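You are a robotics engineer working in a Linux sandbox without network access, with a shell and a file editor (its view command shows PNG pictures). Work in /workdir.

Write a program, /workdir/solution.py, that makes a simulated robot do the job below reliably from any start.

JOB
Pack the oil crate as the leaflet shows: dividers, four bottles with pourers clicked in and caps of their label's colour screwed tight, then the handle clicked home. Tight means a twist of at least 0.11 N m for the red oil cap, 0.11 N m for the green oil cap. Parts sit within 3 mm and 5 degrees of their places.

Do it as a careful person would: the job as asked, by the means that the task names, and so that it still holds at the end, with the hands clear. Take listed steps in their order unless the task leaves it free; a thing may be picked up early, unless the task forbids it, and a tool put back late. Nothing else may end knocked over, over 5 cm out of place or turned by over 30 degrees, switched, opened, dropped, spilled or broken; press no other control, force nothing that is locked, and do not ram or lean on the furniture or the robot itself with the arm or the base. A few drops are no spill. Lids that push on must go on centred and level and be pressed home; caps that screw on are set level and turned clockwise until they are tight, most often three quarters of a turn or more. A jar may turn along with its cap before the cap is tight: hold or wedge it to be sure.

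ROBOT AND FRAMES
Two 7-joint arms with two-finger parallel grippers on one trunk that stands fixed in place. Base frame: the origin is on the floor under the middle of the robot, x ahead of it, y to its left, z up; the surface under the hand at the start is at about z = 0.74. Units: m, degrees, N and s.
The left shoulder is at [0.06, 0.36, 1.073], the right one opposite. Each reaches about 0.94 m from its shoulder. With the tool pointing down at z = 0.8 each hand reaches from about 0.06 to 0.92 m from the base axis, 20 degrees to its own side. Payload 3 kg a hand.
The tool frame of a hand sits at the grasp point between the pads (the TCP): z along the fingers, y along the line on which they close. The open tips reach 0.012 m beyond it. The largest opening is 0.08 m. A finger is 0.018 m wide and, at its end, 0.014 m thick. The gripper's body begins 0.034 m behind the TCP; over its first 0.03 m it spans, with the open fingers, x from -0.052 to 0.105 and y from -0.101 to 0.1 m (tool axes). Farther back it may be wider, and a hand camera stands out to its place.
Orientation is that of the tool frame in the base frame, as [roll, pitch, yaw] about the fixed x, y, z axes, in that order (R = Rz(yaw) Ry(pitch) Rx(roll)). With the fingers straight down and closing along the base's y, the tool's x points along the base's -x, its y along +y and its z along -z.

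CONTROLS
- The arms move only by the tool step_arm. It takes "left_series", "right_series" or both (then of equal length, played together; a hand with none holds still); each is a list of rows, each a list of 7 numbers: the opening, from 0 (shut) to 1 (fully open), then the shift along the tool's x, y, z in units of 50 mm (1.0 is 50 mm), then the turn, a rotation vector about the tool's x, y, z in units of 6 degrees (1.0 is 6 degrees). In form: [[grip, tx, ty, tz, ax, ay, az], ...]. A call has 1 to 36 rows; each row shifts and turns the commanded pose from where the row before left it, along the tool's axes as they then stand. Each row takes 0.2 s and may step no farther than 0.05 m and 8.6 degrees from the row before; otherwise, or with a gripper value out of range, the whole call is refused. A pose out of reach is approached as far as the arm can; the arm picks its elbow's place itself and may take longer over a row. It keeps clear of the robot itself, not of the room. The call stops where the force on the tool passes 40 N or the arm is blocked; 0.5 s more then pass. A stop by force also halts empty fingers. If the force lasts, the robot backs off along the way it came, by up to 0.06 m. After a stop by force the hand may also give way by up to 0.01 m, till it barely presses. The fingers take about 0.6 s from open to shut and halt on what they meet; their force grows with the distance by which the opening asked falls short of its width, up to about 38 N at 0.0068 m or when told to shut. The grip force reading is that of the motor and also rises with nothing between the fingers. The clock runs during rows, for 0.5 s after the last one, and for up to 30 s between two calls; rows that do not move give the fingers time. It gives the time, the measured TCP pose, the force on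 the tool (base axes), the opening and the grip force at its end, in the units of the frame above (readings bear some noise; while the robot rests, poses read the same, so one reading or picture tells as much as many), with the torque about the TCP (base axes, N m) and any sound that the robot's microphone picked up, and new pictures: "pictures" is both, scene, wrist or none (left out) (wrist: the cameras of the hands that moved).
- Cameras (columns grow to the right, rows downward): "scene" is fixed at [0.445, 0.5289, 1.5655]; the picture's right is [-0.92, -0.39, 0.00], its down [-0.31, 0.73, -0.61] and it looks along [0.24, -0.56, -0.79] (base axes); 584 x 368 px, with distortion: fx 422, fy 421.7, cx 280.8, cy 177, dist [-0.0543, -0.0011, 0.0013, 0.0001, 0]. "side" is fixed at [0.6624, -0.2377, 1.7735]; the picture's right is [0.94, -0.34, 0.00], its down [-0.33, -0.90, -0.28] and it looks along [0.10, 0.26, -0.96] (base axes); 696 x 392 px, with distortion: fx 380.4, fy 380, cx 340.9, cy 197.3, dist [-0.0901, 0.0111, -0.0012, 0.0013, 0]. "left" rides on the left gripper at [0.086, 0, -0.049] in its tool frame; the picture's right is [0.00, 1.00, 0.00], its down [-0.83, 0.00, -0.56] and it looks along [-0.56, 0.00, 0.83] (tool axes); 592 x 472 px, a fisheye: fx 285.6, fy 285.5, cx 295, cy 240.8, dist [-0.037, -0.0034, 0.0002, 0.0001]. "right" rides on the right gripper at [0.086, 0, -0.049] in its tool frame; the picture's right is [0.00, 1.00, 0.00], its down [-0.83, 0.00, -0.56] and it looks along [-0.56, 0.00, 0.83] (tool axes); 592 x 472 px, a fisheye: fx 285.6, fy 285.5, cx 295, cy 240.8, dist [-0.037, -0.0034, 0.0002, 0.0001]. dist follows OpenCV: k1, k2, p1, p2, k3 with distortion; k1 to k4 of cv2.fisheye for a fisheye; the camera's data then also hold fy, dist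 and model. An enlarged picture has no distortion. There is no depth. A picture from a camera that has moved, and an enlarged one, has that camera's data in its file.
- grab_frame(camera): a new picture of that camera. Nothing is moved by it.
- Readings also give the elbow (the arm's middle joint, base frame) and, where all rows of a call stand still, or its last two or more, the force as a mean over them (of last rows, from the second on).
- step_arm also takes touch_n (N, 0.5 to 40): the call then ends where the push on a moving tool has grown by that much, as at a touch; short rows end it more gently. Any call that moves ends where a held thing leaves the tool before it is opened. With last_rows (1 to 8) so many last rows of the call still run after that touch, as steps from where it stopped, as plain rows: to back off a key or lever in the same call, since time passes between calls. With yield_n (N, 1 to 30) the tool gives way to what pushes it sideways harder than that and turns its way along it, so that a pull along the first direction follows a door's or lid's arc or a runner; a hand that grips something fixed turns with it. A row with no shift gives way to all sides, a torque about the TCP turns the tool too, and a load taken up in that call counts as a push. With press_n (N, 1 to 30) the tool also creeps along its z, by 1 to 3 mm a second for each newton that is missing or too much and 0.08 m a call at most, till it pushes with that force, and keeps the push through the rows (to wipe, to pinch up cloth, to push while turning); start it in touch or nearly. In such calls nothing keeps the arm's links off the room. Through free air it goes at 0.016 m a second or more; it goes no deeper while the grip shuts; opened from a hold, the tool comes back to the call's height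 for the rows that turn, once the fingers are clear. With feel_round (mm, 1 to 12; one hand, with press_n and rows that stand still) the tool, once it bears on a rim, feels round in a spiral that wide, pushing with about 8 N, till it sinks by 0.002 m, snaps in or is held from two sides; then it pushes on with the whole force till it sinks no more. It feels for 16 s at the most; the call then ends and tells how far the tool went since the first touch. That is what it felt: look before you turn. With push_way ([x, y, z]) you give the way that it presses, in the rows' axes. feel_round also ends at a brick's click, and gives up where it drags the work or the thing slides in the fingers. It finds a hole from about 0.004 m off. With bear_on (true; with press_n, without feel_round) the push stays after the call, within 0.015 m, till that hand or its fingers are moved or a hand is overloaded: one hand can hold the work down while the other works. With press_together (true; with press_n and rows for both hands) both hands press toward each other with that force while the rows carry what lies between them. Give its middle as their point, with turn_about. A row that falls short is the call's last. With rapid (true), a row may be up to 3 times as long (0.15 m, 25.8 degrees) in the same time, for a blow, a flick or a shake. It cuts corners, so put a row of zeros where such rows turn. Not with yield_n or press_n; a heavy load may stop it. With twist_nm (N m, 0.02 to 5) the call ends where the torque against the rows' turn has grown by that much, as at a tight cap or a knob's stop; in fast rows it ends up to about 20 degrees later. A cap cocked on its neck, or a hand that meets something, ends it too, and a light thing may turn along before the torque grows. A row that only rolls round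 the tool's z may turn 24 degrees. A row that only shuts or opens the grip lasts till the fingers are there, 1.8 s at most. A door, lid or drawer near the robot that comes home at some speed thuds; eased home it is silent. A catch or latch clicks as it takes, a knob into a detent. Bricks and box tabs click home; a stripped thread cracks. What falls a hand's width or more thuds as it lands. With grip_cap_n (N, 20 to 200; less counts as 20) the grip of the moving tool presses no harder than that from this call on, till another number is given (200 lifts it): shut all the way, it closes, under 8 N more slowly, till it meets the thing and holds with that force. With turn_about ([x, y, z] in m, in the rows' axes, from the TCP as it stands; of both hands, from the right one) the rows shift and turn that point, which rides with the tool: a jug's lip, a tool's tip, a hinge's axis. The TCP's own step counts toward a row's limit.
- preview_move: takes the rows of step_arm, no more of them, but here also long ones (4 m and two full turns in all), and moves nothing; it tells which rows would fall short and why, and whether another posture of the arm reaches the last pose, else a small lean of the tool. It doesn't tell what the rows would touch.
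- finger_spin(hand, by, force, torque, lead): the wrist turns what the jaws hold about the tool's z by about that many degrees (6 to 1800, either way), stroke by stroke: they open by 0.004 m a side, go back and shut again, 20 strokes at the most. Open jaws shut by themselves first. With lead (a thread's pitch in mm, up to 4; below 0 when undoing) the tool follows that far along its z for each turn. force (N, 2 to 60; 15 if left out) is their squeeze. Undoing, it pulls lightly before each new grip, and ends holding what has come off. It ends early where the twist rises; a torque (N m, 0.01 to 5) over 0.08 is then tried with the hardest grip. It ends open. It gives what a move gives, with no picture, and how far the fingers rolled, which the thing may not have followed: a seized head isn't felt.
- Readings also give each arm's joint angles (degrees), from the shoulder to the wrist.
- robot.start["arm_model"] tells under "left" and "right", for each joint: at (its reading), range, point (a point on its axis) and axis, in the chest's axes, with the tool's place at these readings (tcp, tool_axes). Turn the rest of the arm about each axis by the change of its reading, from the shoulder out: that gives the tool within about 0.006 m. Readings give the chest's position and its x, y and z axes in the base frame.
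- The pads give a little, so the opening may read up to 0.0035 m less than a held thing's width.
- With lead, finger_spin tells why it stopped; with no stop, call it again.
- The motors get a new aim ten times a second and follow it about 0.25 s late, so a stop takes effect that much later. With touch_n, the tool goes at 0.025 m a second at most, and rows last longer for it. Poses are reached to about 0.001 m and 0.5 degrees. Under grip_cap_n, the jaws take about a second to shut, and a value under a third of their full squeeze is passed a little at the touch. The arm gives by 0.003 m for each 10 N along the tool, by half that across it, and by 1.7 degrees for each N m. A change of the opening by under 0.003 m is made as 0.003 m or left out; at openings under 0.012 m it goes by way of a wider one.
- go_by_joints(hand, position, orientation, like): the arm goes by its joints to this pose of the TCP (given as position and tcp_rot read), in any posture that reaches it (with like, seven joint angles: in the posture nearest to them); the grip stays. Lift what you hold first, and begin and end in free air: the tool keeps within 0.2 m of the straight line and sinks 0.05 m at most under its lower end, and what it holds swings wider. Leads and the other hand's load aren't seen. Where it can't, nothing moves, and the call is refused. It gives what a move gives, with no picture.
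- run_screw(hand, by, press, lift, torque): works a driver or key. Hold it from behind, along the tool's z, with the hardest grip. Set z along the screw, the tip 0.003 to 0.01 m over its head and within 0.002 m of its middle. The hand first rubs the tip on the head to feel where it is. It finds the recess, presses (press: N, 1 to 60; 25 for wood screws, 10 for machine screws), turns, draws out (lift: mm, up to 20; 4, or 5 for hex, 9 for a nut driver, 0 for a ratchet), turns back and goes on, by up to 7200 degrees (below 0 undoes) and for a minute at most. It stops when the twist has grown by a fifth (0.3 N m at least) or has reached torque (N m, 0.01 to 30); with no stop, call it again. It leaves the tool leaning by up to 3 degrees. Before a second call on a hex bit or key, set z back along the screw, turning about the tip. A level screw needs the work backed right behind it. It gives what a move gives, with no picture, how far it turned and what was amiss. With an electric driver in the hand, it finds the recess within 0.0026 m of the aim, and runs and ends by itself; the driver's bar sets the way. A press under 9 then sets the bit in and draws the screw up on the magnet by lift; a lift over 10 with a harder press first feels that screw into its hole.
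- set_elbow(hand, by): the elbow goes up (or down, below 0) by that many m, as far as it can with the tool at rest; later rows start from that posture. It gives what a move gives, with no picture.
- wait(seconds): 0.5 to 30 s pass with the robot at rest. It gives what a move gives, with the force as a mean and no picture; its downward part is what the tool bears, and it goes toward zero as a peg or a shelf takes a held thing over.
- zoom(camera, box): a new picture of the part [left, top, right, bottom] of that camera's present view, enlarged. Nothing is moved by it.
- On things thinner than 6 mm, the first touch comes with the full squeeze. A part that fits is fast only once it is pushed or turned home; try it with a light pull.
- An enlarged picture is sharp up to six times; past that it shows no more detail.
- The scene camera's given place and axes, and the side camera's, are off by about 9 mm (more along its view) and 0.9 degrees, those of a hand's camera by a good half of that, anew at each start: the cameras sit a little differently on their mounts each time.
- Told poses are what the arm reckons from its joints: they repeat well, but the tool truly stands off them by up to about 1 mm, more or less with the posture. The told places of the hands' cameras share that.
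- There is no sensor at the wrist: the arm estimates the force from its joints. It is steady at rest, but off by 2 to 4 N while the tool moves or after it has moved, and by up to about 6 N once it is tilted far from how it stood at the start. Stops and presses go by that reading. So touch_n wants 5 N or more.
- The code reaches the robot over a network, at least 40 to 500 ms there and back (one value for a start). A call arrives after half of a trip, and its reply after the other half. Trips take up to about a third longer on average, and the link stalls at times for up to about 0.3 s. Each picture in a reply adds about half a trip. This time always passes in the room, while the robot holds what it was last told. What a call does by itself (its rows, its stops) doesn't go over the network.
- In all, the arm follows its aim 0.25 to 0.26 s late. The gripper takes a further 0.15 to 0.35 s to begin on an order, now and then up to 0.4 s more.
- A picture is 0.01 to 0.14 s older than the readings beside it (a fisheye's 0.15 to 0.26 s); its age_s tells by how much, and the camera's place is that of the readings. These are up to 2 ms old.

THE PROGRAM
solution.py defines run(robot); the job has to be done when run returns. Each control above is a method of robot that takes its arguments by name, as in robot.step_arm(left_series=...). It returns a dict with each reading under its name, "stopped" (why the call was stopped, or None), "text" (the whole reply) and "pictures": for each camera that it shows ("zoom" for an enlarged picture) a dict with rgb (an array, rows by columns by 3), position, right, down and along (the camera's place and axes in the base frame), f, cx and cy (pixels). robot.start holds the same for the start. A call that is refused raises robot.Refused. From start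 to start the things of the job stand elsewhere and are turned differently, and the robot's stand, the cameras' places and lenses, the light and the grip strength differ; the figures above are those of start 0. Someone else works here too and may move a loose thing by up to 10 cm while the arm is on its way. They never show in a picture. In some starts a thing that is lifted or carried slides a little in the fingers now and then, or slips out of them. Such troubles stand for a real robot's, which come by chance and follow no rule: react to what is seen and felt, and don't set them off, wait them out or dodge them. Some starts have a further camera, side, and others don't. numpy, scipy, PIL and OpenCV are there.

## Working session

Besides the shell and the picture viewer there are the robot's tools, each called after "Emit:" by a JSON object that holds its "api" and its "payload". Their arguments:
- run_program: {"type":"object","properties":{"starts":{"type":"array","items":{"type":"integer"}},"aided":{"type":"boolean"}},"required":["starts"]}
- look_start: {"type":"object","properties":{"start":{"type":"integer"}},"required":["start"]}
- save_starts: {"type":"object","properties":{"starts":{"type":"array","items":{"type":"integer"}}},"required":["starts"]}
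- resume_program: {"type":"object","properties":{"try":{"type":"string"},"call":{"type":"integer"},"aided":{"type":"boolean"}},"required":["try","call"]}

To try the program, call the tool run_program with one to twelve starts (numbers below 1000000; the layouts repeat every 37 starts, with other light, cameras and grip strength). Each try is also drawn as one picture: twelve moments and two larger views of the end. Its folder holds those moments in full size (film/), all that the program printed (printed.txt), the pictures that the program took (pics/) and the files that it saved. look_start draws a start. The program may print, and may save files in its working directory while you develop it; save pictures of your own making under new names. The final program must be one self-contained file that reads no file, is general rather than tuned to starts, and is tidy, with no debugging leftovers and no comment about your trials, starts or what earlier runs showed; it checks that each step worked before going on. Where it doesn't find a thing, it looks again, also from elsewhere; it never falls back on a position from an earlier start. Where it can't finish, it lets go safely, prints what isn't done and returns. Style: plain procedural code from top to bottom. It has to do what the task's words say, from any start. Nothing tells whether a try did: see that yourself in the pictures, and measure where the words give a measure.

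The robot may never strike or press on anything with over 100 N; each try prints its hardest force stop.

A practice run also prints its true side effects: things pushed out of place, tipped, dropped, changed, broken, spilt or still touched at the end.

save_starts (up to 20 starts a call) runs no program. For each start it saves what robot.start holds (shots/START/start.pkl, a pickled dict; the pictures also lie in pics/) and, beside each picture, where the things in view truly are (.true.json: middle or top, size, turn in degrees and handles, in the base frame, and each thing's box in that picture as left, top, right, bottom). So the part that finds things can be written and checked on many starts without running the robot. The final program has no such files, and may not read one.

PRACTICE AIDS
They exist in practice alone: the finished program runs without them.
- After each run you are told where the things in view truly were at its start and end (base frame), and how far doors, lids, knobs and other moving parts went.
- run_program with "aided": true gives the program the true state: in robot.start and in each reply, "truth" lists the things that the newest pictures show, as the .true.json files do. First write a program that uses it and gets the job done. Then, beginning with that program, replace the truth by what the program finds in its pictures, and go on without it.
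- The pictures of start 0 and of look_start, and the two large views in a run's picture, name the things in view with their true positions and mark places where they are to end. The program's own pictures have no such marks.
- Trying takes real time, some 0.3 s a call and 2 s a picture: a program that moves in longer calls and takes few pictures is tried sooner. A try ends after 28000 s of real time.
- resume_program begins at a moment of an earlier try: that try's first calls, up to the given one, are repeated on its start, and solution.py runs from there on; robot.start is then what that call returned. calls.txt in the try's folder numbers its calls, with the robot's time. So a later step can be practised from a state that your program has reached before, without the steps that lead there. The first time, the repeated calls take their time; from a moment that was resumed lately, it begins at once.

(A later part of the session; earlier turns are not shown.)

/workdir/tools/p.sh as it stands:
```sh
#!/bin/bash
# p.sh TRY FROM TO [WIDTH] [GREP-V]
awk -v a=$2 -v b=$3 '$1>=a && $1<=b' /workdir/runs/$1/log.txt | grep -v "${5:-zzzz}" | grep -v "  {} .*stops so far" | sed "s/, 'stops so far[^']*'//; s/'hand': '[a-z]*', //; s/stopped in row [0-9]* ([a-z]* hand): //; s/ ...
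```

Emit:
{"api": "run_program", "payload": {"starts": [121,122,123,124,125,126,127,128,129,130,131,132], "aided": true}}

```text
start 121: the program ran to its end; ended at 1079 s after 434 calls; force stops 0; side effects: none; picture: runs/058_start121/film.png
truly, at the start (base frame, m): oil gift crate middle [0.775, -0.072, 0.773], turned 10.0 degrees; slotted divider middle [0.795, 0.185, 0.773], turned -90.0 degrees; slotted divider middle [0.84, 0.185, 0.773], turned -90.0 degrees; sesame oil bottle middle [0.732, 0.2, 0.809], turned -171.0 degrees; sesame oil bottle middle [0.622, -0.151, 0.804], turned -167.0 degrees; perilla oil bottle middle [0.741, 0.098, 0.809], turned -1.0 degrees; perilla oil bottle middle [0.745, -0.352, 0.809], turned 68.0 degrees; oil pourer middle [0.573, 0.039, 0.751], turned 100.0 degrees; red oil cap middle [0.664, 0.078, 0.76], turned 161.0 degrees; oil pourer middle [0.68, -0.365, 0.756], turned -12.0 degrees; red oil cap middle [0.661, -0.259, 0.76], turned -113.0 degrees; oil pourer middle [0.531, 0.145, 0.75], turned -95.0 degrees; green oil cap middle [0.668, 0.259, 0.76], turned 65.0 degrees; oil pourer middle [0.738, -0.259, 0.756], turned 87.0 degrees; green oil cap middle [0.6, -0.447, 0.76], turned -156.0 degrees; crate handle middle [0.833, -0.346, 0.825], turned -89.0 degrees
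truly, at the end (base frame, m): oil gift crate middle [0.682, -0.035, 0.773], turned -2.0 degrees; slotted divider middle [0.682, -0.035, 0.776], turned -92.0 degrees; sesame oil bottle middle [0.709, -0.01, 0.812], turned 178.0 degrees; sesame oil bottle middle [0.655, -0.007, 0.812], turned 178.0 degrees; perilla oil bottle middle [0.654, -0.06, 0.812], turned -2.0 degrees; perilla oil bottle middle [0.708, -0.062, 0.812], turned 178.0 degrees; red oil cap middle [0.655, -0.007, 0.879], turned -171.0 degrees; red oil cap middle [0.709, -0.01, 0.879], turned -159.0 degrees; green oil cap middle [0.654, -0.06, 0.879], turned 78.0 degrees; green oil cap middle [0.708, -0.062, 0.879], turned -113.0 degrees; crate handle middle [0.682, -0.035, 0.856], turned 178.0 degrees
The crate is packed.
VERDICT 14 []

start 122: the program ran to its end; ended at 1195 s after 482 calls; force stops 0; side effects: none; picture: runs/058_start122/film.png
truly, at the start (base frame, m): oil gift crate middle [0.793, -0.088, 0.773], turned -161.0 degrees; slotted divider middle [0.845, 0.185, 0.773], turned -90.0 degrees; slotted divider middle [0.89, 0.185, 0.773], turned -90.0 degrees; sesame oil bottle middle [0.789, 0.281, 0.809], turned -48.0 degrees; sesame oil bottle middle [0.686, -0.313, 0.809], turned 178.0 degrees; perilla oil bottle middle [0.801, 0.195, 0.809], turned -172.0 degrees; perilla oil bottle middle [0.757, -0.25, 0.809], turned 73.0 degrees; oil pourer middle [0.623, 0.328, 0.751], turned -127.0 degrees; red oil cap middle [0.644, 0.102, 0.76], turned -130.0 degrees; oil pourer middle [0.689, -0.257, 0.756], turned -31.0 degrees; red oil cap middle [0.661, -0.065, 0.755], turned 128.0 degrees; oil pourer middle [0.651, 0.193, 0.756], turned -132.0 degrees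; green oil cap middle [0.67, 0.27, 0.76], turned -90.0 degrees; oil pourer middle [0.742, -0.331, 0.756], turned 147.0 degrees; green oil cap middle [0.652, -0.416, 0.76], turned -92.0 degrees; crate handle middle [0.865, -0.339, 0.825], turned -92.0 degrees
truly, at the end (base frame, m): oil gift crate middle [0.689, -0.018, 0.773], turned 169.0 degrees; slotted divider middle [0.688, -0.018, 0.776], turned -11.0 degrees; slotted divider middle [0.688, -0.018, 0.776], turned -101.0 degrees; sesame oil bottle middle [0.668, 0.014, 0.812], turned -11.0 degrees; sesame oil bottle middle [0.721, 0.003, 0.812], turned 169.0 degrees; perilla oil bottle middle [0.709, -0.049, 0.812], turned 169.0 degrees; perilla oil bottle middle [0.657, -0.039, 0.812], turned 169.0 degrees; red oil cap middle [0.668, 0.014, 0.879], turned -96.0 degrees; red oil cap middle [0.721, 0.003, 0.879], turned 147.0 degrees; green oil cap middle [0.709, -0.049, 0.879], turned -86.0 degrees; green oil cap middle [0.657, -0.039, 0.879], turned -68.0 degrees; crate handle middle [0.689, -0.018, 0.856], turned 169.0 degrees
Trouble: the red cap isn't where it was.
Trouble: the green cap slipped out of the right hand.
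Trouble: the hand met something on its way to the green cap.
The crate is packed.
VERDICT 15 []

start 123: the program ran to its end; ended at 1170 s after 414 calls; force stops 0; side effects: none; picture: runs/058_start123/film.png
truly, at the start (base frame, m): oil gift crate middle [0.705, -0.019, 0.773], turned -17.0 degrees; slotted divider middle [0.846, 0.23, 0.773], turned -90.0 degrees; slotted divider middle [0.891, 0.23, 0.773], turned -90.0 degrees; sesame oil bottle middle [0.752, 0.303, 0.809], turned -10.0 degrees; sesame oil bottle middle [0.764, -0.316, 0.809], turned -89.0 degrees; perilla oil bottle middle [0.772, 0.167, 0.809], turned 98.0 degrees; perilla oil bottle middle [0.79, -0.179, 0.809], turned -108.0 degrees; oil pourer middle [0.674, 0.286, 0.756], turned -72.0 degrees; red oil cap middle [0.598, 0.136, 0.755], turned -1.0 degrees; oil pourer middle [0.683, -0.237, 0.756], turned -140.0 degrees; red oil cap middle [0.662, -0.183, 0.76], turned -89.0 degrees; oil pourer middle [0.646, 0.231, 0.756], turned -39.0 degrees; green oil cap middle [0.603, 0.297, 0.755], turned -22.0 degrees; oil pourer middle [0.777, -0.241, 0.756], turned 86.0 degrees; green oil cap middle [0.692, -0.36, 0.76], turned -121.0 degrees; crate handle middle [0.873, -0.265, 0.825], turned -89.0 degrees
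truly, at the end (base frame, m): oil gift crate middle [0.718, -0.017, 0.773], turned -16.0 degrees; slotted divider middle [0.718, -0.016, 0.776], turned -16.0 degrees; slotted divider middle [0.717, -0.017, 0.776], turned -106.0 degrees; sesame oil bottle middle [0.736, -0.049, 0.812], turned -15.0 degrees; sesame oil bottle middle [0.685, -0.034, 0.812], turned -16.0 degrees; perilla oil bottle middle [0.7, 0.017, 0.812], turned 164.0 degrees; perilla oil bottle middle [0.751, 0.001, 0.812], turned 164.0 degrees; red oil cap middle [0.685, -0.034, 0.879], turned -47.0 degrees; red oil cap middle [0.736, -0.049, 0.879], turned -104.0 degrees; green oil cap middle [0.751, 0.001, 0.879], turned -23.0 degrees; green oil cap middle [0.7, 0.017, 0.879], turned -93.0 degrees; crate handle middle [0.718, -0.017, 0.856], turned -16.0 degrees
The crate is packed.
VERDICT 16 []

start 124: the program ran to its end; ended at 913 s after 369 calls; force stops 0; side effects: none; picture: runs/058_start124/film.png
truly, at the start (base frame, m): oil gift crate middle [0.69, -0.073, 0.773], turned -176.0 degrees; slotted divider middle [0.695, 0.185, 0.773], turned -90.0 degrees; slotted divider middle [0.74, 0.185, 0.773], turned -90.0 degrees; sesame oil bottle middle [0.645, 0.273, 0.809], turned -104.0 degrees; sesame oil bottle middle [0.61, -0.382, 0.809], turned -89.0 degrees; perilla oil bottle middle [0.594, 0.113, 0.809], turned 59.0 degrees; perilla oil bottle middle [0.619, -0.315, 0.809], turned -109.0 degrees; oil pourer middle [0.55, 0.213, 0.756], turned -90.0 degrees; red oil cap middle [0.496, 0.192, 0.76], turned 135.0 degrees; oil pourer middle [0.539, -0.362, 0.756], turned -89.0 degrees; red oil cap middle [0.518, -0.147, 0.755], turned 117.0 degrees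; oil pourer middle [0.457, 0.123, 0.751], turned -130.0 degrees; green oil cap middle [0.54, 0.269, 0.76], turned -150.0 degrees; oil pourer middle [0.538, -0.306, 0.756], turned -89.0 degrees; green oil cap middle [0.491, -0.312, 0.76], turned 83.0 degrees; crate handle middle [0.719, -0.33, 0.825], turned -89.0 degrees
truly, at the end (base frame, m): oil gift crate middle [0.667, -0.053, 0.773], turned -176.0 degrees; sesame oil bottle middle [0.64, -0.028, 0.812], turned -176.0 degrees; sesame oil bottle middle [0.692, -0.024, 0.812], turned 5.0 degrees; perilla oil bottle middle [0.643, -0.082, 0.812], turned 5.0 degrees; perilla oil bottle middle [0.696, -0.079, 0.812], turned 4.0 degrees; red oil cap middle [0.692, -0.024, 0.879], turned 96.0 degrees; red oil cap middle [0.64, -0.028, 0.879], turned 105.0 degrees; green oil cap middle [0.696, -0.079, 0.879], turned -86.0 degrees; green oil cap middle [0.643, -0.082, 0.879], turned 135.0 degrees; crate handle middle [0.667, -0.053, 0.856], turned -176.0 degrees; handle tray middle [0.614, -0.332, 0.752], turned -89.0 degrees
The crate is packed.
VERDICT 17 []

start 125: the program ran to its end; ended at 1247 s after 442 calls; force stops 0; side effects: none; picture: runs/058_start125/film.png
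truly, at the start (base frame, m): oil gift crate middle [0.795, -0.03, 0.773], turned -10.0 degrees; slotted divider middle [0.8, 0.254, 0.773], turned -91.0 degrees; slotted divider middle [0.845, 0.254, 0.773], turned -91.0 degrees; sesame oil bottle middle [0.734, 0.322, 0.809], turned -163.0 degrees; sesame oil bottle middle [0.707, -0.329, 0.809], turned -15.0 degrees; perilla oil bottle middle [0.73, 0.217, 0.809], turned 89.0 degrees; perilla oil bottle middle [0.651, -0.192, 0.809], turned -18.0 degrees; oil pourer middle [0.566, 0.087, 0.751], turned -111.0 degrees; red oil cap middle [0.646, 0.224, 0.76], turned -137.0 degrees; oil pourer middle [0.62, -0.296, 0.756], turned -86.0 degrees; red oil cap middle [0.61, -0.128, 0.755], turned 60.0 degrees; oil pourer middle [0.552, 0.129, 0.751], turned -7.0 degrees; green oil cap middle [0.658, 0.281, 0.76], turned -163.0 degrees; oil pourer middle [0.711, -0.198, 0.756], turned 43.0 degrees; green oil cap middle [0.62, -0.36, 0.76], turned -90.0 degrees; crate handle middle [0.83, -0.275, 0.825], turned -90.0 degrees
truly, at the end (base frame, m): oil gift crate middle [0.684, -0.002, 0.773], turned -4.0 degrees; slotted divider middle [0.684, -0.002, 0.776], turned -4.0 degrees; slotted divider middle [0.684, -0.002, 0.776], turned -94.0 degrees; sesame oil bottle middle [0.709, -0.031, 0.812], turned 176.0 degrees; sesame oil bottle middle [0.656, -0.026, 0.812], turned -4.0 degrees; perilla oil bottle middle [0.66, 0.027, 0.812], turned -4.0 degrees; perilla oil bottle middle [0.712, 0.022, 0.812], turned -4.0 degrees; red oil cap middle [0.709, -0.031, 0.879], turned -120.0 degrees; red oil cap middle [0.656, -0.026, 0.879], turned 82.0 degrees; green oil cap middle [0.712, 0.022, 0.879], turned -152.0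 degrees; green oil cap middle [0.66, 0.027, 0.879], turned -94.0 degrees; crate handle middle [0.684, -0.002, 0.856], turned 176.0 degrees
Trouble: the green bottle slipped out of the left hand.
Trouble: the pourer slipped out of the right hand.
The crate is packed.
VERDICT 15 []

start 126: the program ran to its end; ended at 1002 s after 383 calls; force stops 0; side effects: none; picture: runs/058_start126/film.png
truly, at the start (base frame, m): oil gift crate middle [0.682, -0.103, 0.773], turned 75.0 degrees; slotted divider middle [0.695, 0.185, 0.773], turned -90.0 degrees; slotted divider middle [0.74, 0.185, 0.773], turned -90.0 degrees; sesame oil bottle middle [0.581, 0.256, 0.809], turned 105.0 degrees; sesame oil bottle middle [0.621, -0.373, 0.809], turned 116.0 degrees; perilla oil bottle middle [0.62, 0.153, 0.809], turned -22.0 degrees; perilla oil bottle middle [0.647, -0.274, 0.809], turned -48.0 degrees; oil pourer middle [0.604, 0.329, 0.751], turned 23.0 degrees; red oil cap middle [0.492, 0.154, 0.76], turned 48.0 degrees; oil pourer middle [0.531, -0.332, 0.756], turned -148.0 degrees; red oil cap middle [0.523, -0.258, 0.76], turned -96.0 degrees; oil pourer middle [0.556, 0.131, 0.756], turned -48.0 degrees; green oil cap middle [0.452, 0.223, 0.755], turned 18.0 degrees; oil pourer middle [0.51, -0.13, 0.751], turned -173.0 degrees; green oil cap middle [0.49, -0.38, 0.76], turned -63.0 degrees; crate handle middle [0.723, -0.365, 0.825], turned -96.0 degrees
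truly, at the end (base frame, m): oil gift crate middle [0.657, -0.064, 0.773], turned 74.0 degrees; slotted divider middle [0.658, -0.064, 0.776], turned -106.0 degrees; slotted divider middle [0.658, -0.064, 0.776], turned -16.0 degrees; sesame oil bottle middle [0.625, -0.082, 0.812], turned 74.0 degrees; sesame oil bottle middle [0.64, -0.031, 0.812], turned -106.0 degrees; perilla oil bottle middle [0.691, -0.046, 0.812], turned -106.0 degrees; perilla oil bottle middle [0.675, -0.098, 0.812], turned 74.0 degrees; red oil cap middle [0.64, -0.031, 0.879], turned 78.0 degrees; red oil cap middle [0.625, -0.082, 0.879], turned -98.0 degrees; green oil cap middle [0.675, -0.098, 0.879], turned -43.0 degrees; green oil cap middle [0.691, -0.046, 0.879], turned -63.0 degrees; crate handle middle [0.657, -0.064, 0.856], turned -106.0 degrees; handle tray middle [0.618, -0.354, 0.752], turned -96.0 degrees
The crate is packed.
VERDICT 16 []

start 127: the program ran to its end; ended at 987 s after 395 calls; force stops 0; side effects: none; picture: runs/058_start127/film.png
truly, at the start (base frame, m): oil gift crate middle [0.792, -0.115, 0.773], turned -22.0 degrees; slotted divider middle [0.785, 0.15, 0.773], turned -88.0 degrees; slotted divider middle [0.83, 0.152, 0.773], turned -88.0 degrees; sesame oil bottle middle [0.708, 0.197, 0.809], turned -88.0 degrees; sesame oil bottle middle [0.651, -0.346, 0.809], turned 94.0 degrees; perilla oil bottle middle [0.737, 0.074, 0.809], turned -65.0 degrees; perilla oil bottle middle [0.759, -0.4, 0.809], turned -118.0 degrees; oil pourer middle [0.567, -0.012, 0.751], turned 78.0 degrees; red oil cap middle [0.651, 0.06, 0.76], turned -146.0 degrees; oil pourer middle [0.65, -0.403, 0.756], turned -90.0 degrees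; red oil cap middle [0.71, -0.323, 0.76], turned 25.0 degrees; oil pourer middle [0.626, 0.146, 0.756], turned -13.0 degrees; green oil cap middle [0.621, 0.218, 0.76], turned 57.0 degrees; oil pourer middle [0.624, -0.23, 0.751], turned 47.0 degrees; green oil cap middle [0.612, -0.522, 0.755], turned 46.0 degrees; crate handle middle [0.83, -0.375, 0.825], turned -90.0 degrees
truly, at the end (base frame, m): oil gift crate middle [0.616, -0.111, 0.773], turned 12.0 degrees; slotted divider middle [0.616, -0.112, 0.776], turned -78.0 degrees; sesame oil bottle middle [0.594, -0.143, 0.812], turned -168.0 degrees; sesame oil bottle middle [0.647, -0.132, 0.812], turned -167.0 degrees; perilla oil bottle middle [0.636, -0.081, 0.812], turned 11.0 degrees; perilla oil bottle middle [0.584, -0.09, 0.812], turned 12.0 degrees; red oil cap middle [0.647, -0.132, 0.879], turned -89.0 degrees; red oil cap middle [0.594, -0.143, 0.879], turned 51.0 degrees; green oil cap middle [0.584, -0.09, 0.879], turned 91.0 degrees; green oil cap middle [0.636, -0.081, 0.879], turned -3.0 degrees; crate handle middle [0.616, -0.111, 0.856], turned -169.0 degrees; handle tray middle [0.725, -0.375, 0.752], turned -90.0 degrees
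The crate is packed.
VERDICT 16 []

start 128: the program ran to its end; ended at 1510 s after 525 calls; force stops 0; side effects: none; picture: runs/058_start128/film.png
truly, at the start (base frame, m): oil gift crate middle [0.735, -0.164, 0.773], turned -103.0 degrees; slotted divider middle [0.795, 0.085, 0.773], turned -90.0 degrees; slotted divider middle [0.84, 0.085, 0.773], turned -90.0 degrees; sesame oil bottle middle [0.746, 0.146, 0.809], turned -69.0 degrees; sesame oil bottle middle [0.72, -0.475, 0.809], turned -90.0 degrees; perilla oil bottle middle [0.743, 0.035, 0.809], turned -39.0 degrees; perilla oil bottle middle [0.752, -0.4, 0.809], turned -104.0 degrees; oil pourer middle [0.56, 0.222, 0.751], turned 28.0 degrees; red oil cap middle [0.658, 0.014, 0.76], turned -167.0 degrees; oil pourer middle [0.616, -0.444, 0.756], turned -152.0 degrees; red oil cap middle [0.633, -0.334, 0.76], turned 142.0 degrees; oil pourer middle [0.597, 0.043, 0.756], turned 63.0 degrees; green oil cap middle [0.659, 0.117, 0.76], turned 65.0 degrees; oil pourer middle [0.624, -0.206, 0.751], turned -75.0 degrees; green oil cap middle [0.657, -0.523, 0.76], turned 103.0 degrees; crate handle middle [0.83, -0.425, 0.825], turned -90.0 degrees
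truly, at the end (base frame, m): oil gift crate middle [0.608, -0.112, 0.773], turned -95.0 degrees; sesame oil bottle middle [0.585, -0.083, 0.812], turned -95.0 degrees; sesame oil bottle middle [0.58, -0.136, 0.812], turned -94.0 degrees; perilla oil bottle middle [0.632, -0.142, 0.812], turned -95.0 degrees; perilla oil bottle middle [0.638, -0.088, 0.812], turned -95.0 degrees; red oil cap middle [0.58, -0.136, 0.879], turned -73.0 degrees; red oil cap middle [0.585, -0.083, 0.879], turned 172.0 degrees; green oil cap middle [0.632, -0.142, 0.879], turned 45.0 degrees; green oil cap middle [0.638, -0.088, 0.879], turned 55.0 degrees; crate handle middle [0.608, -0.112, 0.856], turned -96.0 degrees; handle tray middle [0.725, -0.425, 0.752], turned -90.0 degrees
Trouble: the left arm doesn't reach its aim.
Trouble: the hand met something on its way to the green bottle.
The crate is packed.
VERDICT 15 []

start 129: the program ran to its end; ended at 1118 s after 431 calls; force stops 0; side effects: none; picture: runs/058_start129/film.png
truly, at the start (base frame, m): oil gift crate middle [0.759, -0.036, 0.773], turned 44.0 degrees; slotted divider middle [0.795, 0.235, 0.773], turned -90.0 degrees; slotted divider middle [0.84, 0.235, 0.773], turned -90.0 degrees; sesame oil bottle middle [0.681, 0.312, 0.809], turned -173.0 degrees; sesame oil bottle middle [0.721, -0.336, 0.809], turned -92.0 degrees; perilla oil bottle middle [0.735, 0.151, 0.809], turned -48.0 degrees; perilla oil bottle middle [0.706, -0.267, 0.809], turned -175.0 degrees; oil pourer middle [0.623, 0.4, 0.75], turned 12.0 degrees; red oil cap middle [0.62, 0.15, 0.76], turned -90.0 degrees; oil pourer middle [0.67, -0.337, 0.756], turned 6.0 degrees; red oil cap middle [0.626, -0.086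, 0.755], turned 147.0 degrees; oil pourer middle [0.554, 0.185, 0.751], turned 127.0 degrees; green oil cap middle [0.604, 0.297, 0.76], turned -143.0 degrees; oil pourer middle [0.631, -0.211, 0.756], turned -168.0 degrees; green oil cap middle [0.685, -0.392, 0.76], turned 54.0 degrees; crate handle middle [0.832, -0.289, 0.825], turned -92.0 degrees
truly, at the end (base frame, m): oil gift crate middle [0.7, 0.006, 0.773], turned 44.0 degrees; slotted divider middle [0.701, 0.006, 0.776], turned -46.0 degrees; sesame oil bottle middle [0.701, 0.043, 0.812], turned -137.0 degrees; sesame oil bottle middle [0.663, 0.007, 0.812], turned -136.0 degrees; perilla oil bottle middle [0.699, -0.032, 0.812], turned -136.0 degrees; perilla oil bottle middle [0.738, 0.005, 0.812], turned -136.0 degrees; red oil cap middle [0.701, 0.043, 0.879], turned -83.0 degrees; red oil cap middle [0.663, 0.007, 0.879], turned 117.0 degrees; green oil cap middle [0.699, -0.032, 0.879], turned 127.0 degrees; green oil cap middle [0.738, 0.005, 0.879], turned 70.0 degrees; crate handle middle [0.7, 0.006, 0.856], turned -135.0 degrees
The crate is packed.
VERDICT 16 []

start 130: the program ran to its end; ended at 962 s after 381 calls; force stops 0; side effects: none; picture: runs/058_start130/film.png
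truly, at the start (base frame, m): oil gift crate middle [0.662, 0.016, 0.773], turned -96.0 degrees; slotted divider middle [0.695, 0.285, 0.773], turned -90.0 degrees; slotted divider middle [0.74, 0.285, 0.773], turned -90.0 degrees; sesame oil bottle middle [0.62, 0.335, 0.809], turned -90.0 degrees; sesame oil bottle middle [0.598, -0.287, 0.809], turned -92.0 degrees; perilla oil bottle middle [0.637, 0.267, 0.809], turned 165.0 degrees; perilla oil bottle middle [0.528, -0.154, 0.809], turned 34.0 degrees; oil pourer middle [0.574, 0.431, 0.751], turned -163.0 degrees; red oil cap middle [0.451, 0.175, 0.755], turned -39.0 degrees; oil pourer middle [0.529, -0.262, 0.756], turned -92.0 degrees; red oil cap middle [0.525, -0.015, 0.755], turned -82.0 degrees; oil pourer middle [0.456, 0.245, 0.751], turned -18.0 degrees; green oil cap middle [0.541, 0.317, 0.76], turned 43.0 degrees; oil pourer middle [0.524, -0.216, 0.756], turned 108.0 degrees; green oil cap middle [0.531, -0.318, 0.76], turned 52.0 degrees; crate handle middle [0.71, -0.24, 0.825], turned -92.0 degrees
truly, at the end (base frame, m): oil gift crate middle [0.667, 0.012, 0.773], turned -97.0 degrees; sesame oil bottle middle [0.643, 0.041, 0.812], turned -95.0 degrees; sesame oil bottle middle [0.638, -0.01, 0.812], turned -97.0 degrees; perilla oil bottle middle [0.697, 0.035, 0.812], turned 83.0 degrees; perilla oil bottle middle [0.691, -0.017, 0.812], turned 84.0 degrees; red oil cap middle [0.643, 0.041, 0.879], turned -88.0 degrees; red oil cap middle [0.638, -0.01, 0.879], turned -119.0 degrees; green oil cap middle [0.697, 0.035, 0.879], turned 35.0 degrees; green oil cap middle [0.691, -0.017, 0.879], turned 15.0 degrees; crate handle middle [0.667, 0.012, 0.856], turned -96.0 degrees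; divider tray middle [0.625, 0.285, 0.748], turned -90.0 degrees; handle tray middle [0.605, -0.237, 0.752], turned -92.0 degrees
The crate is packed.
VERDICT 17 []

start 131: the program ran to its end; ended at 1014 s after 366 calls; force stops 0; side effects: none; picture: runs/058_start131/film.png
truly, at the start (base frame, m): oil gift crate middle [0.611, 0.033, 0.773], turned -73.0 degrees; slotted divider middle [0.745, 0.285, 0.773], turned -90.0 degrees; slotted divider middle [0.79, 0.285, 0.773], turned -90.0 degrees; sesame oil bottle middle [0.668, 0.378, 0.809], turned -88.0 degrees; sesame oil bottle middle [0.592, -0.256, 0.809], turned 147.0 degrees; perilla oil bottle middle [0.676, 0.26, 0.809], turned 145.0 degrees; perilla oil bottle middle [0.662, -0.129, 0.809], turned -98.0 degrees; oil pourer middle [0.6, 0.313, 0.756], turned -90.0 degrees; red oil cap middle [0.582, 0.179, 0.76], turned -50.0 degrees; oil pourer middle [0.677, -0.224, 0.756], turned -104.0 degrees; red oil cap middle [0.57, -0.14, 0.76], turned -90.0 degrees; oil pourer middle [0.544, 0.25, 0.756], turned -147.0 degrees; green oil cap middle [0.503, 0.326, 0.755], turned 65.0 degrees; oil pourer middle [0.578, -0.198, 0.756], turned 103.0 degrees; green oil cap middle [0.665, -0.332, 0.76], turned -120.0 degrees; crate handle middle [0.78, -0.225, 0.825], turned -90.0 degrees
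truly, at the end (base frame, m): oil gift crate middle [0.618, 0.035, 0.773], turned -71.0 degrees; slotted divider middle [0.618, 0.035, 0.776], turned -71.0 degrees; slotted divider middle [0.618, 0.035, 0.776], turned -161.0 degrees; sesame oil bottle middle [0.584, 0.052, 0.812], turned -70.0 degrees; sesame oil bottle middle [0.602, 0.002, 0.812], turned 109.0 degrees; perilla oil bottle middle [0.651, 0.019, 0.812], turned 109.0 degrees; perilla oil bottle middle [0.635, 0.069, 0.812], turned -71.0 degrees; red oil cap middle [0.602, 0.002, 0.879], turned -71.0 degrees; red oil cap middle [0.584, 0.052, 0.879], turned -85.0 degrees; green oil cap middle [0.635, 0.069, 0.879], turned 41.0 degrees; green oil cap middle [0.651, 0.019, 0.879], turned -55.0 degrees; crate handle middle [0.618, 0.035, 0.856], turned -70.0 degrees; divider tray middle [0.675, 0.285, 0.748], turned -90.0 degrees
The crate is packed.
VERDICT 16 []

start 132: the program ran to its end; ended at 937 s after 381 calls; force stops 0; side effects: none; picture: runs/058_start132/film.png
truly, at the start (base frame, m): oil gift crate middle [0.668, 0.047, 0.773], turned -12.0 degrees; slotted divider middle [0.795, 0.285, 0.773], turned -90.0 degrees; slotted divider middle [0.84, 0.285, 0.773], turned -90.0 degrees; sesame oil bottle middle [0.725, 0.376, 0.809], turned -142.0 degrees; sesame oil bottle middle [0.654, -0.257, 0.809], turned 175.0 degrees; perilla oil bottle middle [0.729, 0.267, 0.809], turned 149.0 degrees; perilla oil bottle middle [0.713, -0.129, 0.809], turned -5.0 degrees; oil pourer middle [0.591, 0.35, 0.756], turned -25.0 degrees; red oil cap middle [0.661, 0.247, 0.76], turned 93.0 degrees; oil pourer middle [0.652, -0.16, 0.756], turned 75.0 degrees; red oil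 cap middle [0.749, -0.206, 0.76], turned -47.0 degrees; oil pourer middle [0.553, 0.288, 0.751], turned -21.0 degrees; green oil cap middle [0.554, 0.414, 0.755], turned 50.0 degrees; oil pourer middle [0.612, -0.142, 0.756], turned 9.0 degrees; green oil cap middle [0.62, -0.31, 0.76], turned -90.0 degrees; crate handle middle [0.83, -0.225, 0.825], turned -90.0 degrees
truly, at the end (base frame, m): oil gift crate middle [0.673, 0.047, 0.773], turned -10.0 degrees; sesame oil bottle middle [0.641, 0.026, 0.812], turned 170.0 degrees; sesame oil bottle middle [0.694, 0.015, 0.812], turned 170.0 degrees; perilla oil bottle middle [0.704, 0.068, 0.812], turned 169.0 degrees; perilla oil bottle middle [0.652, 0.078, 0.812], turned -10.0 degrees; red oil cap middle [0.641, 0.026, 0.879], turned 99.0 degrees; red oil cap middle [0.694, 0.015, 0.879], turned -12.0 degrees; green oil cap middle [0.704, 0.068, 0.879], turned 37.0 degrees; green oil cap middle [0.652, 0.078, 0.879], turned -41.0 degrees; crate handle middle [0.673, 0.047, 0.856], turned -10.0 degrees
The crate is packed.
VERDICT 16 []
```

```bash
cd /workdir; python tools/sm.py 058 420; tail -4 /tmp/fz_big.txt | cut -c1-150; n=$(grep "TROUBLE" runs/058_start128/log.txt | head -1 | cut -d' ' -f1); tools/p.sh 058_start128 $((n-22)) $((n+75)) 200 "locate crate" | head -70
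```

```text
058_start121 1078s: 7 STOCK missing [] [('pourer', [0.529, 0.144, 0.751], 112)] | 10 INSPECT pourer [0.531, 0.145, 0.751] q 0.68 err [-0.1 -0.4 0.7] yaw 0.0 tilt 112.0/112 | 26 INSPECT pourer [0.583, 0.385, 0.751] q 0.74 err [ 0.6 -0.2 0.4] yaw 0.0 tilt 64.0/64 | 39 INSPECT pourer [0.58, 0.385, 0.752] q 0.82 err [0.6 0.1 0.5] yaw 0.0 tilt 0.0/0 | 382 HOME red cap False [-0.8 0.4 11.2] ([0.678, -0.032], -4.0) | VERDICT 14 [] out0
058_start122 1195s: 52 Jr | 54 TRUTH red cap None off by [-40. -34. -0.] tilt 0 | 55 TROUBLE the red cap isn't where it was | 344 TROUBLE the green cap slipped out of the right hand | 352 STOCK missing [] [('green cap', [0.628, -0.436, 0.761], 90)] | 354 Jl | 356 INSPECT green cap [0.629, -0.435, 0.761] q 0.86 err [-0.3 -0.1 0.1] yaw 0.0 tilt 89.6/90 | 362 TROUBLE the hand met something on its way to the green cap | 366 Jr | 371 STOCK m
058_start123 1168s: 53 Jr | VERDICT 16 [] out0
058_start124 913s: VERDICT 17 [] out0
058_start125 1245s: 29 TROUBLE the green bottle slipped out of the left hand | 39 Jr | 65 EASE divider True h 0.2 wiggles ['0.8525>1.7'] | 96 grip red bottle True q 0.75 n 364 change [0.5 0.2 2.6] [-0.2 0.4 4.8] err [0.3 0.8 0. ] yaw -0.1 tilt 0.3/0 | 126 Jl | 168 'heard: thud', 'stopped in row 8 (right hand): the held thin | 168 TROUBLE the pourer slipped out of the right hand | 176 STOCK missing [] [('pourer', [0.553, -0.066, 0.752], 
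058_start126 1001s: VERDICT 16 [] out0
058_start127 986s: 38 EASE divider True h 0.1 wiggles ['0.8522>1.9'] | 208 EASE pourer True h 2.3 wiggles ['0.9033>4.5'] | VERDICT 16 [] out0
058_start128 1508s: 53 Jr | 103 TRUTH green bottle None off by [-95. -38. -29.] tilt 79 | 103 TRUTH divider left off by [-28. 6. -36.] tilt 125 | 103 TRUTH red cap None off by [-69. -28. -0.] tilt 0 | 104 TRUTH divider left off by [-28. 6. -36.] tilt 125 | 105 TRUTH divider left off by [-28. 6. -37.] tilt 125 | 106 TRUTH divider left off by [-29. 6. -36.] tilt 124 | 106 TROUBLE the left arm doesn't reach its aim | 109 EASE divider False
058_start129 1117s: 7 STOCK missing [] [('pourer', [0.624, 0.403, 0.751], 112)] | 10 INSPECT pourer [0.623, 0.399, 0.751] q 0.57 err [ 0.4 -1.4 0.7] yaw 0.0 tilt 112.0/112 | 25 INSPECT pourer [0.584, 0.44, 0.751] q 0.71 err [ 0.3 -1.2 0.4] yaw 0.0 tilt 64.0/63 | 38 INSPECT pourer [0.593, 0.447, 0.752] q 0.79 err [ 0.9 -1.1 0.5] yaw 0.0 tilt 0.0/0 | 63 EASE divider True h -0.2 wiggles ['0.8519>1.6'] | 141 EASE green bottle True h 1.8 wig
058_start130 961s: VERDICT 17 [] out0
058_start131 1012s: VERDICT 16 [] out0
058_start132 937s: VERDICT 16 [] out0
2065 046_start67 no way is found to pack a divider n 6 cost 7.8 ['DROPPED divider at [0.789 0.195 0.747] tilt 90']
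2071 046_start73 steps n 7 cost 3.6 ['DROPPED green bottle at [ 0.722 -0.156  0.763] tilt 90', 'SLIDE', 'SLIDE', 'SLIDE', 'SLIDE', 'SLIDE', 'SLIDE', '
2095 042_start60 no way is found to pack a divider n 7 cost 7.8 ['DROPPED divider at [0.749 0.268 0.747] tilt 90']
layouts 37 bad 8 of 100 1151s
84 218s width 0.0046 J l [5.6, 64.1, 23.2, 63.0, -24.9, 57.8, -59.4]
89 228s l {t: 8} [0.6087, -0.1076, 0.8569] [-179.9, -0.2, 76.4] F [0.4, 0.6, 0.5] w 0.0046 []
92 235s l {t: 6} [0.6084, -0.1071, 0.7946] [180.0, -0.3, 76.9] F [0.1, -0.5, 1.6] w 0.0046 ['TOUCH']
92 235s EASE divider True h 0.2 J l [19.6, 55.5, 27.2, 81.2, -29.5, 50.5, -47.4] wiggles []
96 243s locate divider True q 0.76 n 177 moved [0.3 0.1 0. ] err [ 0.2 1.1 -0.2] yaw -0.1 tilt 0.0/0
96 243s HOME divider True [0.3 0.1 0. ] ([0.604, -0.124], -103.0)
96 243s STATE stage 1 cpu 42
96 243s TAKE left divider [0.825, 0.112, 0.792] yaw -90 lean 3 -> seat [0.577, -0.117, 0.795] yaw -13 lean 0 cost 3.6
97 247s locate divider True q 0.81 n 132 moved [-8.2 1.8 -0.5] err [-0. 1.7 -0.2] yaw 0.3 tilt 172.0/172
100 251s l {t: 8} [0.8175, 0.1134, 0.7908] [170.2, 0.0, 90.4] F [-0.3, -0.1, 1.0] w 0.0224 []
101 253s width 0.0046 J l [7.1, 64.5, 18.0, 63.3, -26.0, 46.0, -58.9]
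103 259s TRUTH green bottle None off by [-95. -38. -29.] tilt 79
103 259s TRUTH divider left off by [-28. 6. -36.] tilt 125
103 259s TRUTH red cap None off by [-69. -28. -0.] tilt 0
104 261s TRUTH divider left off by [-28. 6. -36.] tilt 125
105 263s TRUTH divider left off by [-28. 6. -37.] tilt 125
106 264s TRUTH divider left off by [-29. 6. -36.] tilt 124
106 264s TROUBLE the left arm doesn't reach its aim
109 271s l {t: 8} [0.8225, 0.1127, 0.8277] [170.7, 0.3, 90.7] F [-0.4, 1.1, 4.8] w 0.0046 ['TOUCH']
109 271s EASE divider False h 35.9 J l [6.1, 62.5, 20.3, 61.6, -26.1, 50.9, -59.4] wiggles []
114 284s TRUTH divider None off by [-11. 63. -17.] tilt 90
118 299s locate green bottle False q 0.12 n 595 moved [0. 0. 0.] err [95.3 38.4 29. ] yaw 37.0 tilt 0.0/79
118 299s locate divider False q 0.18 n 527 moved [0. 0. 0.] err [ 11. -63.3 16.8] yaw -29.7 tilt 172.0/90
118 299s locate red cap False q 0.33 n 283 moved [0. 0. 0.] err [68.6 27.8 0. ] yaw 0.0 tilt 0.0/0
118 299s STOCK missing [] [('green bottle', [0.634, -0.005, 0.78], 79), ('divider', [0.81, 0.149, 0.757], 87)]
121 342s INSPECT green bottle [0.634, -0.004, 0.779] q 0.74 err [-0. 0.7 -0.8] yaw -0.1 tilt 79.1/79
123 367s INSPECT divider [0.81, 0.15, 0.756] q 0.82 err [-0.6 0.8 -0.2] yaw 0.1 tilt 90.1/90
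123 367s STATE stage 1 cpu 103
123 367s TAKE right divider [0.832, 0.112, 0.775] yaw -60 lean 9 -> seat [0.577, -0.116, 0.795] yaw -13 lean 0 cost 9.6
124 380s locate divider True q 0.97 n 102 moved [-0.3 0.4 -0.2] err [-0.9 1.2 -0.4] yaw 0.2 tilt 90.1/90
126 383s l {t: 8} [0.8322, 0.1123, 0.7747] [180.0, 9.1, 120.2] F [0.6, 0.2, 1.3] w 0.0741 []
127 385s PASS divider by left w 54.7
130 395s grip divider True q 0.76 n 225 change [ 0.2 -0.1 -0.3] [-0.4 -0.3 -0.2] err [-0.5 0.5 0.2] yaw 0.2 tilt 134.5/135
131 397s grip divider True q 0.79 n 225 change [-0.1 0.2 0. ] [ 0.5 0.1 -0. ] err [-0.1 0.6 0.1] yaw 0.1 tilt 135.0/135
133 400s r {t: 8} [0.6129, -0.0107, 1.0232] [135.0, -0.2, -179.6] F [1.7, 1.8, 1.9] w 0.0224 []
137 409s width 0.0046 J r [-11.6, 19.3, 40.2, 113.7, 46.2, 40.4, -8.5]
145 422s r {t: 8} [0.5779, -0.1166, 0.8579] [179.8, -0.2, 166.9] F [-0.5, -0.8, -0.3] w 0.0046 []
148 428s r {t: 6} [0.5782, -0.1166, 0.7943] [179.9, 0.0, 167.2] F [-0.6, 2.0, 1.7] w 0.0046 ['TOUCH']
148 428s EASE divider True h -1.4 J r [4.3, 32.8, 19.6, 120.8, -21.4, 29.6, 52.5] wiggles []
152 436s locate divider True q 0.74 n 146 moved [ 0.2 0. -1.2] err [ 0.7 -0.8 -0.4] yaw -89.8 tilt 180.0/0
152 436s HOME divider True [0.2 0. 0. ] ([0.605, -0.123], -103.0)
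152 436s STATE stage 2 cpu 104
152 436s TAKE right red bottle [0.719, -0.476, 0.866] yaw 43 lean 0 -> seat [0.573, -0.143, 0.87] yaw 32 lean 0 cost 0.0
153 442s locate red bottle True q 0.63 n 176 moved [1.1 1.4 0.4] err [0.6 0.2 0.5] yaw 0.3 tilt 0.0/0
156 446s r {t: 8} [0.7205, -0.4754, 0.8664] [180.0, -0.2, -134.7] F [0.3, 1.5, 2.1] w 0.0426 []
157 448s width 0.0258 J r [-30.8, 38.3, 24.0, 98.2, -20.2, 47.9, -43.0]
161 456s grip red bottle True q 0.67 n 348 change [ 0.3 -0.1 -0.7] [-0.5 0.8 -0.3] err [-0.6 0. 1.4] yaw 0.3 tilt 1.0/0
163 460s r {t: 8} [0.5728, -0.1431, 0.9295] [-179.4, 0.5, -148.0] F [-0.2, -0.1, -3.0] w 0.0258 []
166 466s r {t: 6} [0.574, -0.1437, 0.8695] [-179.4, 0.5, -148.0] F [1.2, -0.1, -2.5] w 0.0258 ['TOUCH']
166 466s EASE red bottle True h 1.7 J r [-12.0, 23.4, 34.5, 125.4, -22.9, 36.6, 6.8] wiggles []
170 470s locate red bottle True q 0.64 n 266 moved [ 0.7 -0.1 1. ] err [ 0.4 -0.3 1. ] yaw -0.1 tilt 0.0/0
170 470s HOME red bottle True [ 0.7 -0.1 0. ] ([0.606, -0.123], -103.0)
170 470s STATE stage 2 cpu 107
170 470s TAKE right green bottle [0.752, -0.401, 0.866] yaw 15 lean 0 -> seat [0.639, -0.103, 0.869] yaw 17 lean 0 cost 0.1
171 476s locate green bottle True q 0.63 n 183 moved [0.2 0.3 0.3] err [ 0.2 -0.5 0.3] yaw -0.0 tilt 0.0/0
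175 482s r {t: 8} [0.7521, -0.4004, 0.8662] [179.9, 0.0, -164.2] F [-2.1, 1.0, 0.9] w 0.0418 []
176 483s width 0.0262 J r [-22.9, 41.8, 23.4, 91.8, -19.5, 50.6, -8.1]
180 491s grip green bottle True q 0.65 n 364 change [-0.1 0.1 -0.6] [ 0.5 0.4 -0.4] err [ 0.4 -0.6 1. ] yaw 0.6 tilt 0.9/1
```

```bash
cd /workdir; ls runs/058_start128/film | head -20; sed -n 98,110p runs/058_start128/calls.txt; ls runs/058_start128/pics | grep -v json | sed -n 40,70p | tr '\n' ' '; tools/p.sh 058_start128 186 290 200 "locate crate" | grep -v "  l {\|  r {\|width" | head -50; cat tools/mont.py
```

```text
00_0s.png
01_67s.png
02_104s.png
03_158s.png
04_223s.png
05_335s.png
06_531s.png
07_738s.png
08_1017s.png
09_1216s.png
10_1430s.png
11_1510s.png
98 248.2 s step_arm
99 249.2 s step_arm
100 251.4 s step_arm
101 252.9 s step_arm
102 254.1 s step_arm
103 259.1 s step_arm
104 261.2 s step_arm
105 262.7 s step_arm
106 264.2 s step_arm
107 268.7 s step_arm
108 269.7 s step_arm
109 271.2 s step_arm
110 273.0 s step_arm
088_right.png 094_right.png 099_right.png 102_left.png 109_left.png 111_left.png 120_left.png 121_left.png 122_left.png 129_left.png 130_left.png 131_left.png 133_left.png 142_left.png 142_right.png 143_left.png 143_right.png 144_left.png 144_right.png 145_left.png 145_right.png 147_left.png 147_right.png 150_left.png 151_left.png 152_left.png 154_left.png 155_left.png 161_left.png 162_right.png 163_right.png 189 505s locate green bottle True q 0.60 n 282 moved [0.1 0.1 0.7] err [ 0. -0.7 1.4] yaw -0.2 tilt 0.0/0
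189 505s HOME green bottle True [0.1 0.1 0. ] ([0.606, -0.123], -103.0)
189 505s STATE stage 2 cpu 110
189 505s TAKE left red bottle [0.736, 0.267, 0.861] yaw -14 lean 0 -> seat [0.585, -0.091, 0.87] yaw -58 lean 0 cost 0.5
191 516s locate red bottle True q 0.67 n 175 moved [-0.6 -0.5 0.1] err [-1.2 -0. 0.1] yaw -0.0 tilt 0.0/0
193 520s l {t: 8} [0.7351, 0.2662, 0.8611] [-179.9, -0.2, 165.1] F [-1.5, -0.2, 1.0] w 0.0418 []
198 529s grip red bottle True q 0.68 n 352 change [-0.3 -0.1 -0.2] [-0. 0.1 0.1] err [-0.5 1.1 -0.1] yaw -0.1 tilt 0.2/1
200 532s l {t: 8} [0.5844, -0.0878, 0.9311] [179.9, -0.2, 122.0] F [-0.4, 0.1, -2.3] w 0.0255 []
203 539s l {t: 6} [0.5852, -0.0885, 0.8694] [179.9, -0.2, 122.0] F [-0.5, -0.3, -1.3] w 0.0255 ['TOUCH']
203 539s EASE red bottle True h 0.5 J l [10.4, 45.5, 36.9, 91.7, -32.2, 53.9, 0.5] wiggles []
207 543s locate red bottle True q 0.69 n 268 moved [1.1 0.2 0.8] err [0.2 0.8 0.1] yaw 0.7 tilt 0.0/0
207 543s HOME red bottle True [1.1 0.2 0. ] ([0.606, -0.123], -103.0)
207 543s STATE stage 2 cpu 112
207 543s TAKE left green bottle [0.676, 0.007, 0.771] yaw -165 lean 11 -> seat [0.626, -0.155, 0.868] yaw -148 lean 0 cost 6.0
209 558s locate green bottle True q 0.57 n 90 moved [-1.7 -2.9 0.6] err [-2.1 -0.5 -0.2] yaw -1.7 tilt 79.1/79
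211 562s r {t: 8} [0.6746, 0.0048, 0.7713] [-179.8, 11.1, 13.5] F [0.9, 0.4, 1.4] w 0.0623 []
212 564s PASS green bottle by right w 46.7
215 575s grip green bottle True q 0.43 n 195 wide 0.61 change [ 3.5 0.5 -3.7] [ 0.2 -14.3 -0.4] err [ 0.2 -12.1 8.4] yaw -0.6 tilt 31.0/45
216 580s TRUTH green bottle right off by [-0. 12. -9.] tilt 45
216 580s grip green bottle True q 0.35 n 155 wide 0.49 change [ 2.3 0.1 -0.3] [-1.2 25.7 -0.1] err [ 0.1 1.1 -4.5] yaw 0.3 tilt 56.7/45
218 587s l {t: 8} [0.6485, 0.0555, 1.0495] [-132.2, 35.8, 153.1] F [1.3, 2.4, 1.2] w 0.0414 ['TOUCH']
218 587s TROUBLE the hand met something on its way to the green bottle
224 603s r {t: 8} [0.6688, 0.0045, 0.7743] [-178.6, 22.7, 13.5] F [1.0, -1.2, -2.0] w 0.0467 []
226 609s EASE green bottle False h 6.0 J r [14.6, 73.0, 30.2, 48.8, -21.6, 84.3, -156.4] wiggles ['0.7742>0.2']
236 641s STOCK missing [] [('green bottle', [0.635, -0.003, 0.779], 79)]
238 656s l go_by_joints {'position': [0.45, 0.45, 1.08], 'orientation': [180, 0, 180], 'like': [0, -25, 0, 144, 0, 62, 0]} [0.4501, 0.4497, 1.0805] [179.9, 0.0, 180.0] F [-1.3, -0.8, 1.2] w 0.0794 []
242 674s INSPECT green bottle [0.635, -0.002, 0.779] q 0.70 err [ 0.2 1.4 -1. ] yaw 0.4 tilt 79.3/79
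242 674s STATE stage 2 cpu 144
242 674s TAKE left green bottle [0.679, 0.008, 0.777] yaw -168 lean 11 -> seat [0.626, -0.155, 0.869] yaw -148 lean 0 cost 6.3
244 702s l go_by_joints {'position': [0.45, 0.45, 1.08], 'orientation': [180, 0, 180], 'like': [0, -25, 0, 144, 0, 62, 0]} [0.4498, 0.4504, 1.0799] [179.8, 0.2, 180.0] F [-1.6, 0.0, 0.6] w 0.0794 []
245 710s locate green bottle True q 0.46 n 92 moved [-3.1 -3.2 0.2] err [-3.4 0.5 -0.8] yaw -1.8 tilt 79.3/79
250 716s r {t: 8} [0.6753, 0.0057, 0.777] [-179.8, 10.7, 9.9] F [-0.8, -1.7, 0.8] w 0.0616 []
251 718s PASS green bottle by right w 47.1
254 731s grip green bottle True q 0.61 n 228 change [ 0.4 0. -1.4] [-1.4 -0.7 -0.6] err [-0.7 2.7 3.1] yaw -0.5 tilt 44.1/45
255 733s grip green bottle True q 0.74 n 227 change [ 4. -0.4 -1.3] [ 0.5 1. -0.8] err [ 1.2 -0.5 0.7] yaw -0.3 tilt 45.2/45
258 738s l {t: 8} [0.6249, 0.0247, 1.0516] [144.7, -30.5, 6.4] F [0.2, 1.3, 0.5] w 0.0414 []
266 757s grip green bottle True q 0.72 n 350 change [-0.2 0.1 -0.6] [ 0.7 -0.3 0.2] err [1.7 1.1 0.2] yaw -0.2 tilt 1.0/1
270 762s l {t: 8} [0.6261, -0.1537, 0.9299] [179.4, -0.4, 32.0] F [-0.5, 0.6, -1.5] w 0.0255 []
273 769s l {t: 6} [0.6269, -0.1544, 0.869] [179.4, -0.4, 32.5] F [-0.1, -0.3, -0.8] w 0.0255 ['TOUCH']
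273 769s EASE green bottle True h 1.1 J l [48.8, 53.5, -10.0, 67.2, 9.0, 59.4, -109.2] wiggles []
277 773s locate green bottle True q 0.67 n 262 moved [ 0.1 -0.4 0.6] err [0.6 0.4 0. ] yaw 0.1 tilt 0.0/0
277 773s HOME green bottle True [ 0.1 -0.4 0. ] ([0.606, -0.123], -103.0)
277 773s STATE stage 3 cpu 148
277 773s TAKE left pourer [0.558, 0.253, 0.766] yaw -75 lean 0 -> seat [0.639, -0.101, 0.894] yaw -73 lean 0 cost 0.0
279 780s locate pourer True q 0.86 n 109 moved [ 1.1 -0.5 -0.1] err [-0.4 0.5 0.4] yaw 0.0 tilt 0.0/0
281 784s l {t: 8} [0.5599, 0.2527, 0.766] [180.0, -0.2, 105.0] F [-0.7, 0.1, 0.2] w 0.0266 []
286 793s grip pourer True q 0.81 n 168 change [-0.2 -0. -0.4] [-0.2 0.6 -0. ] err [ 0.2 0.2 -0.1] yaw 0.0 tilt 0.7/1
286 793s locate green bottle True q 0.58 n 296 moved [ 0.6 -0.7 0. ] err [ 0.6 -0.2 -1.1] yaw 1.3 tilt 0.0/0
288 797s l {t: 8} [0.6393, -0.1015, 0.9049] [-179.9, 0.6, 108.1] F [-1.1, -0.2, 0.1] w 0.0118 []
import sys, cv2, numpy as np
def montage(files, cols, out, w=None, labels=None):
    ims=[cv2.imread(f) if isinstance(f,str) else f for f in files]
    if w: ims=[cv2.resize(i,(w,int(i.shape[0]*w/i.shape[1])),interpolation=cv2.INTER_AREA if w<i.shape[1] else cv2.INTER_CUBIC) for i in ims]
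    H=max(i.shape[0] for i in ims); W=max(i.shape[1] for i in ims)
    rows=(len(ims)+cols-1)//cols
    M=np.zeros((rows*H,cols*W,3),np.uint8)
    for k,i in enumerate(ims):
        r,c=divmod(k,cols); M[r*H:r*H+i.shape[0],c*W:c*W+i.shape[1]]=i
        t=labels[k] if labels else (files[k].split('/')[-1] if isinstance(files[k],str) else str(k))
        cv2.putText(M,str(t),(c*W+4,r*H+16),0,0.5,(0,255,255),1)
    cv2.imwrite(out,M)
if __name__=='__main__':
    montage(sys.argv[4:],int(sys.argv[2]),sys.argv[1],int(sys.argv[3]) or None)
```

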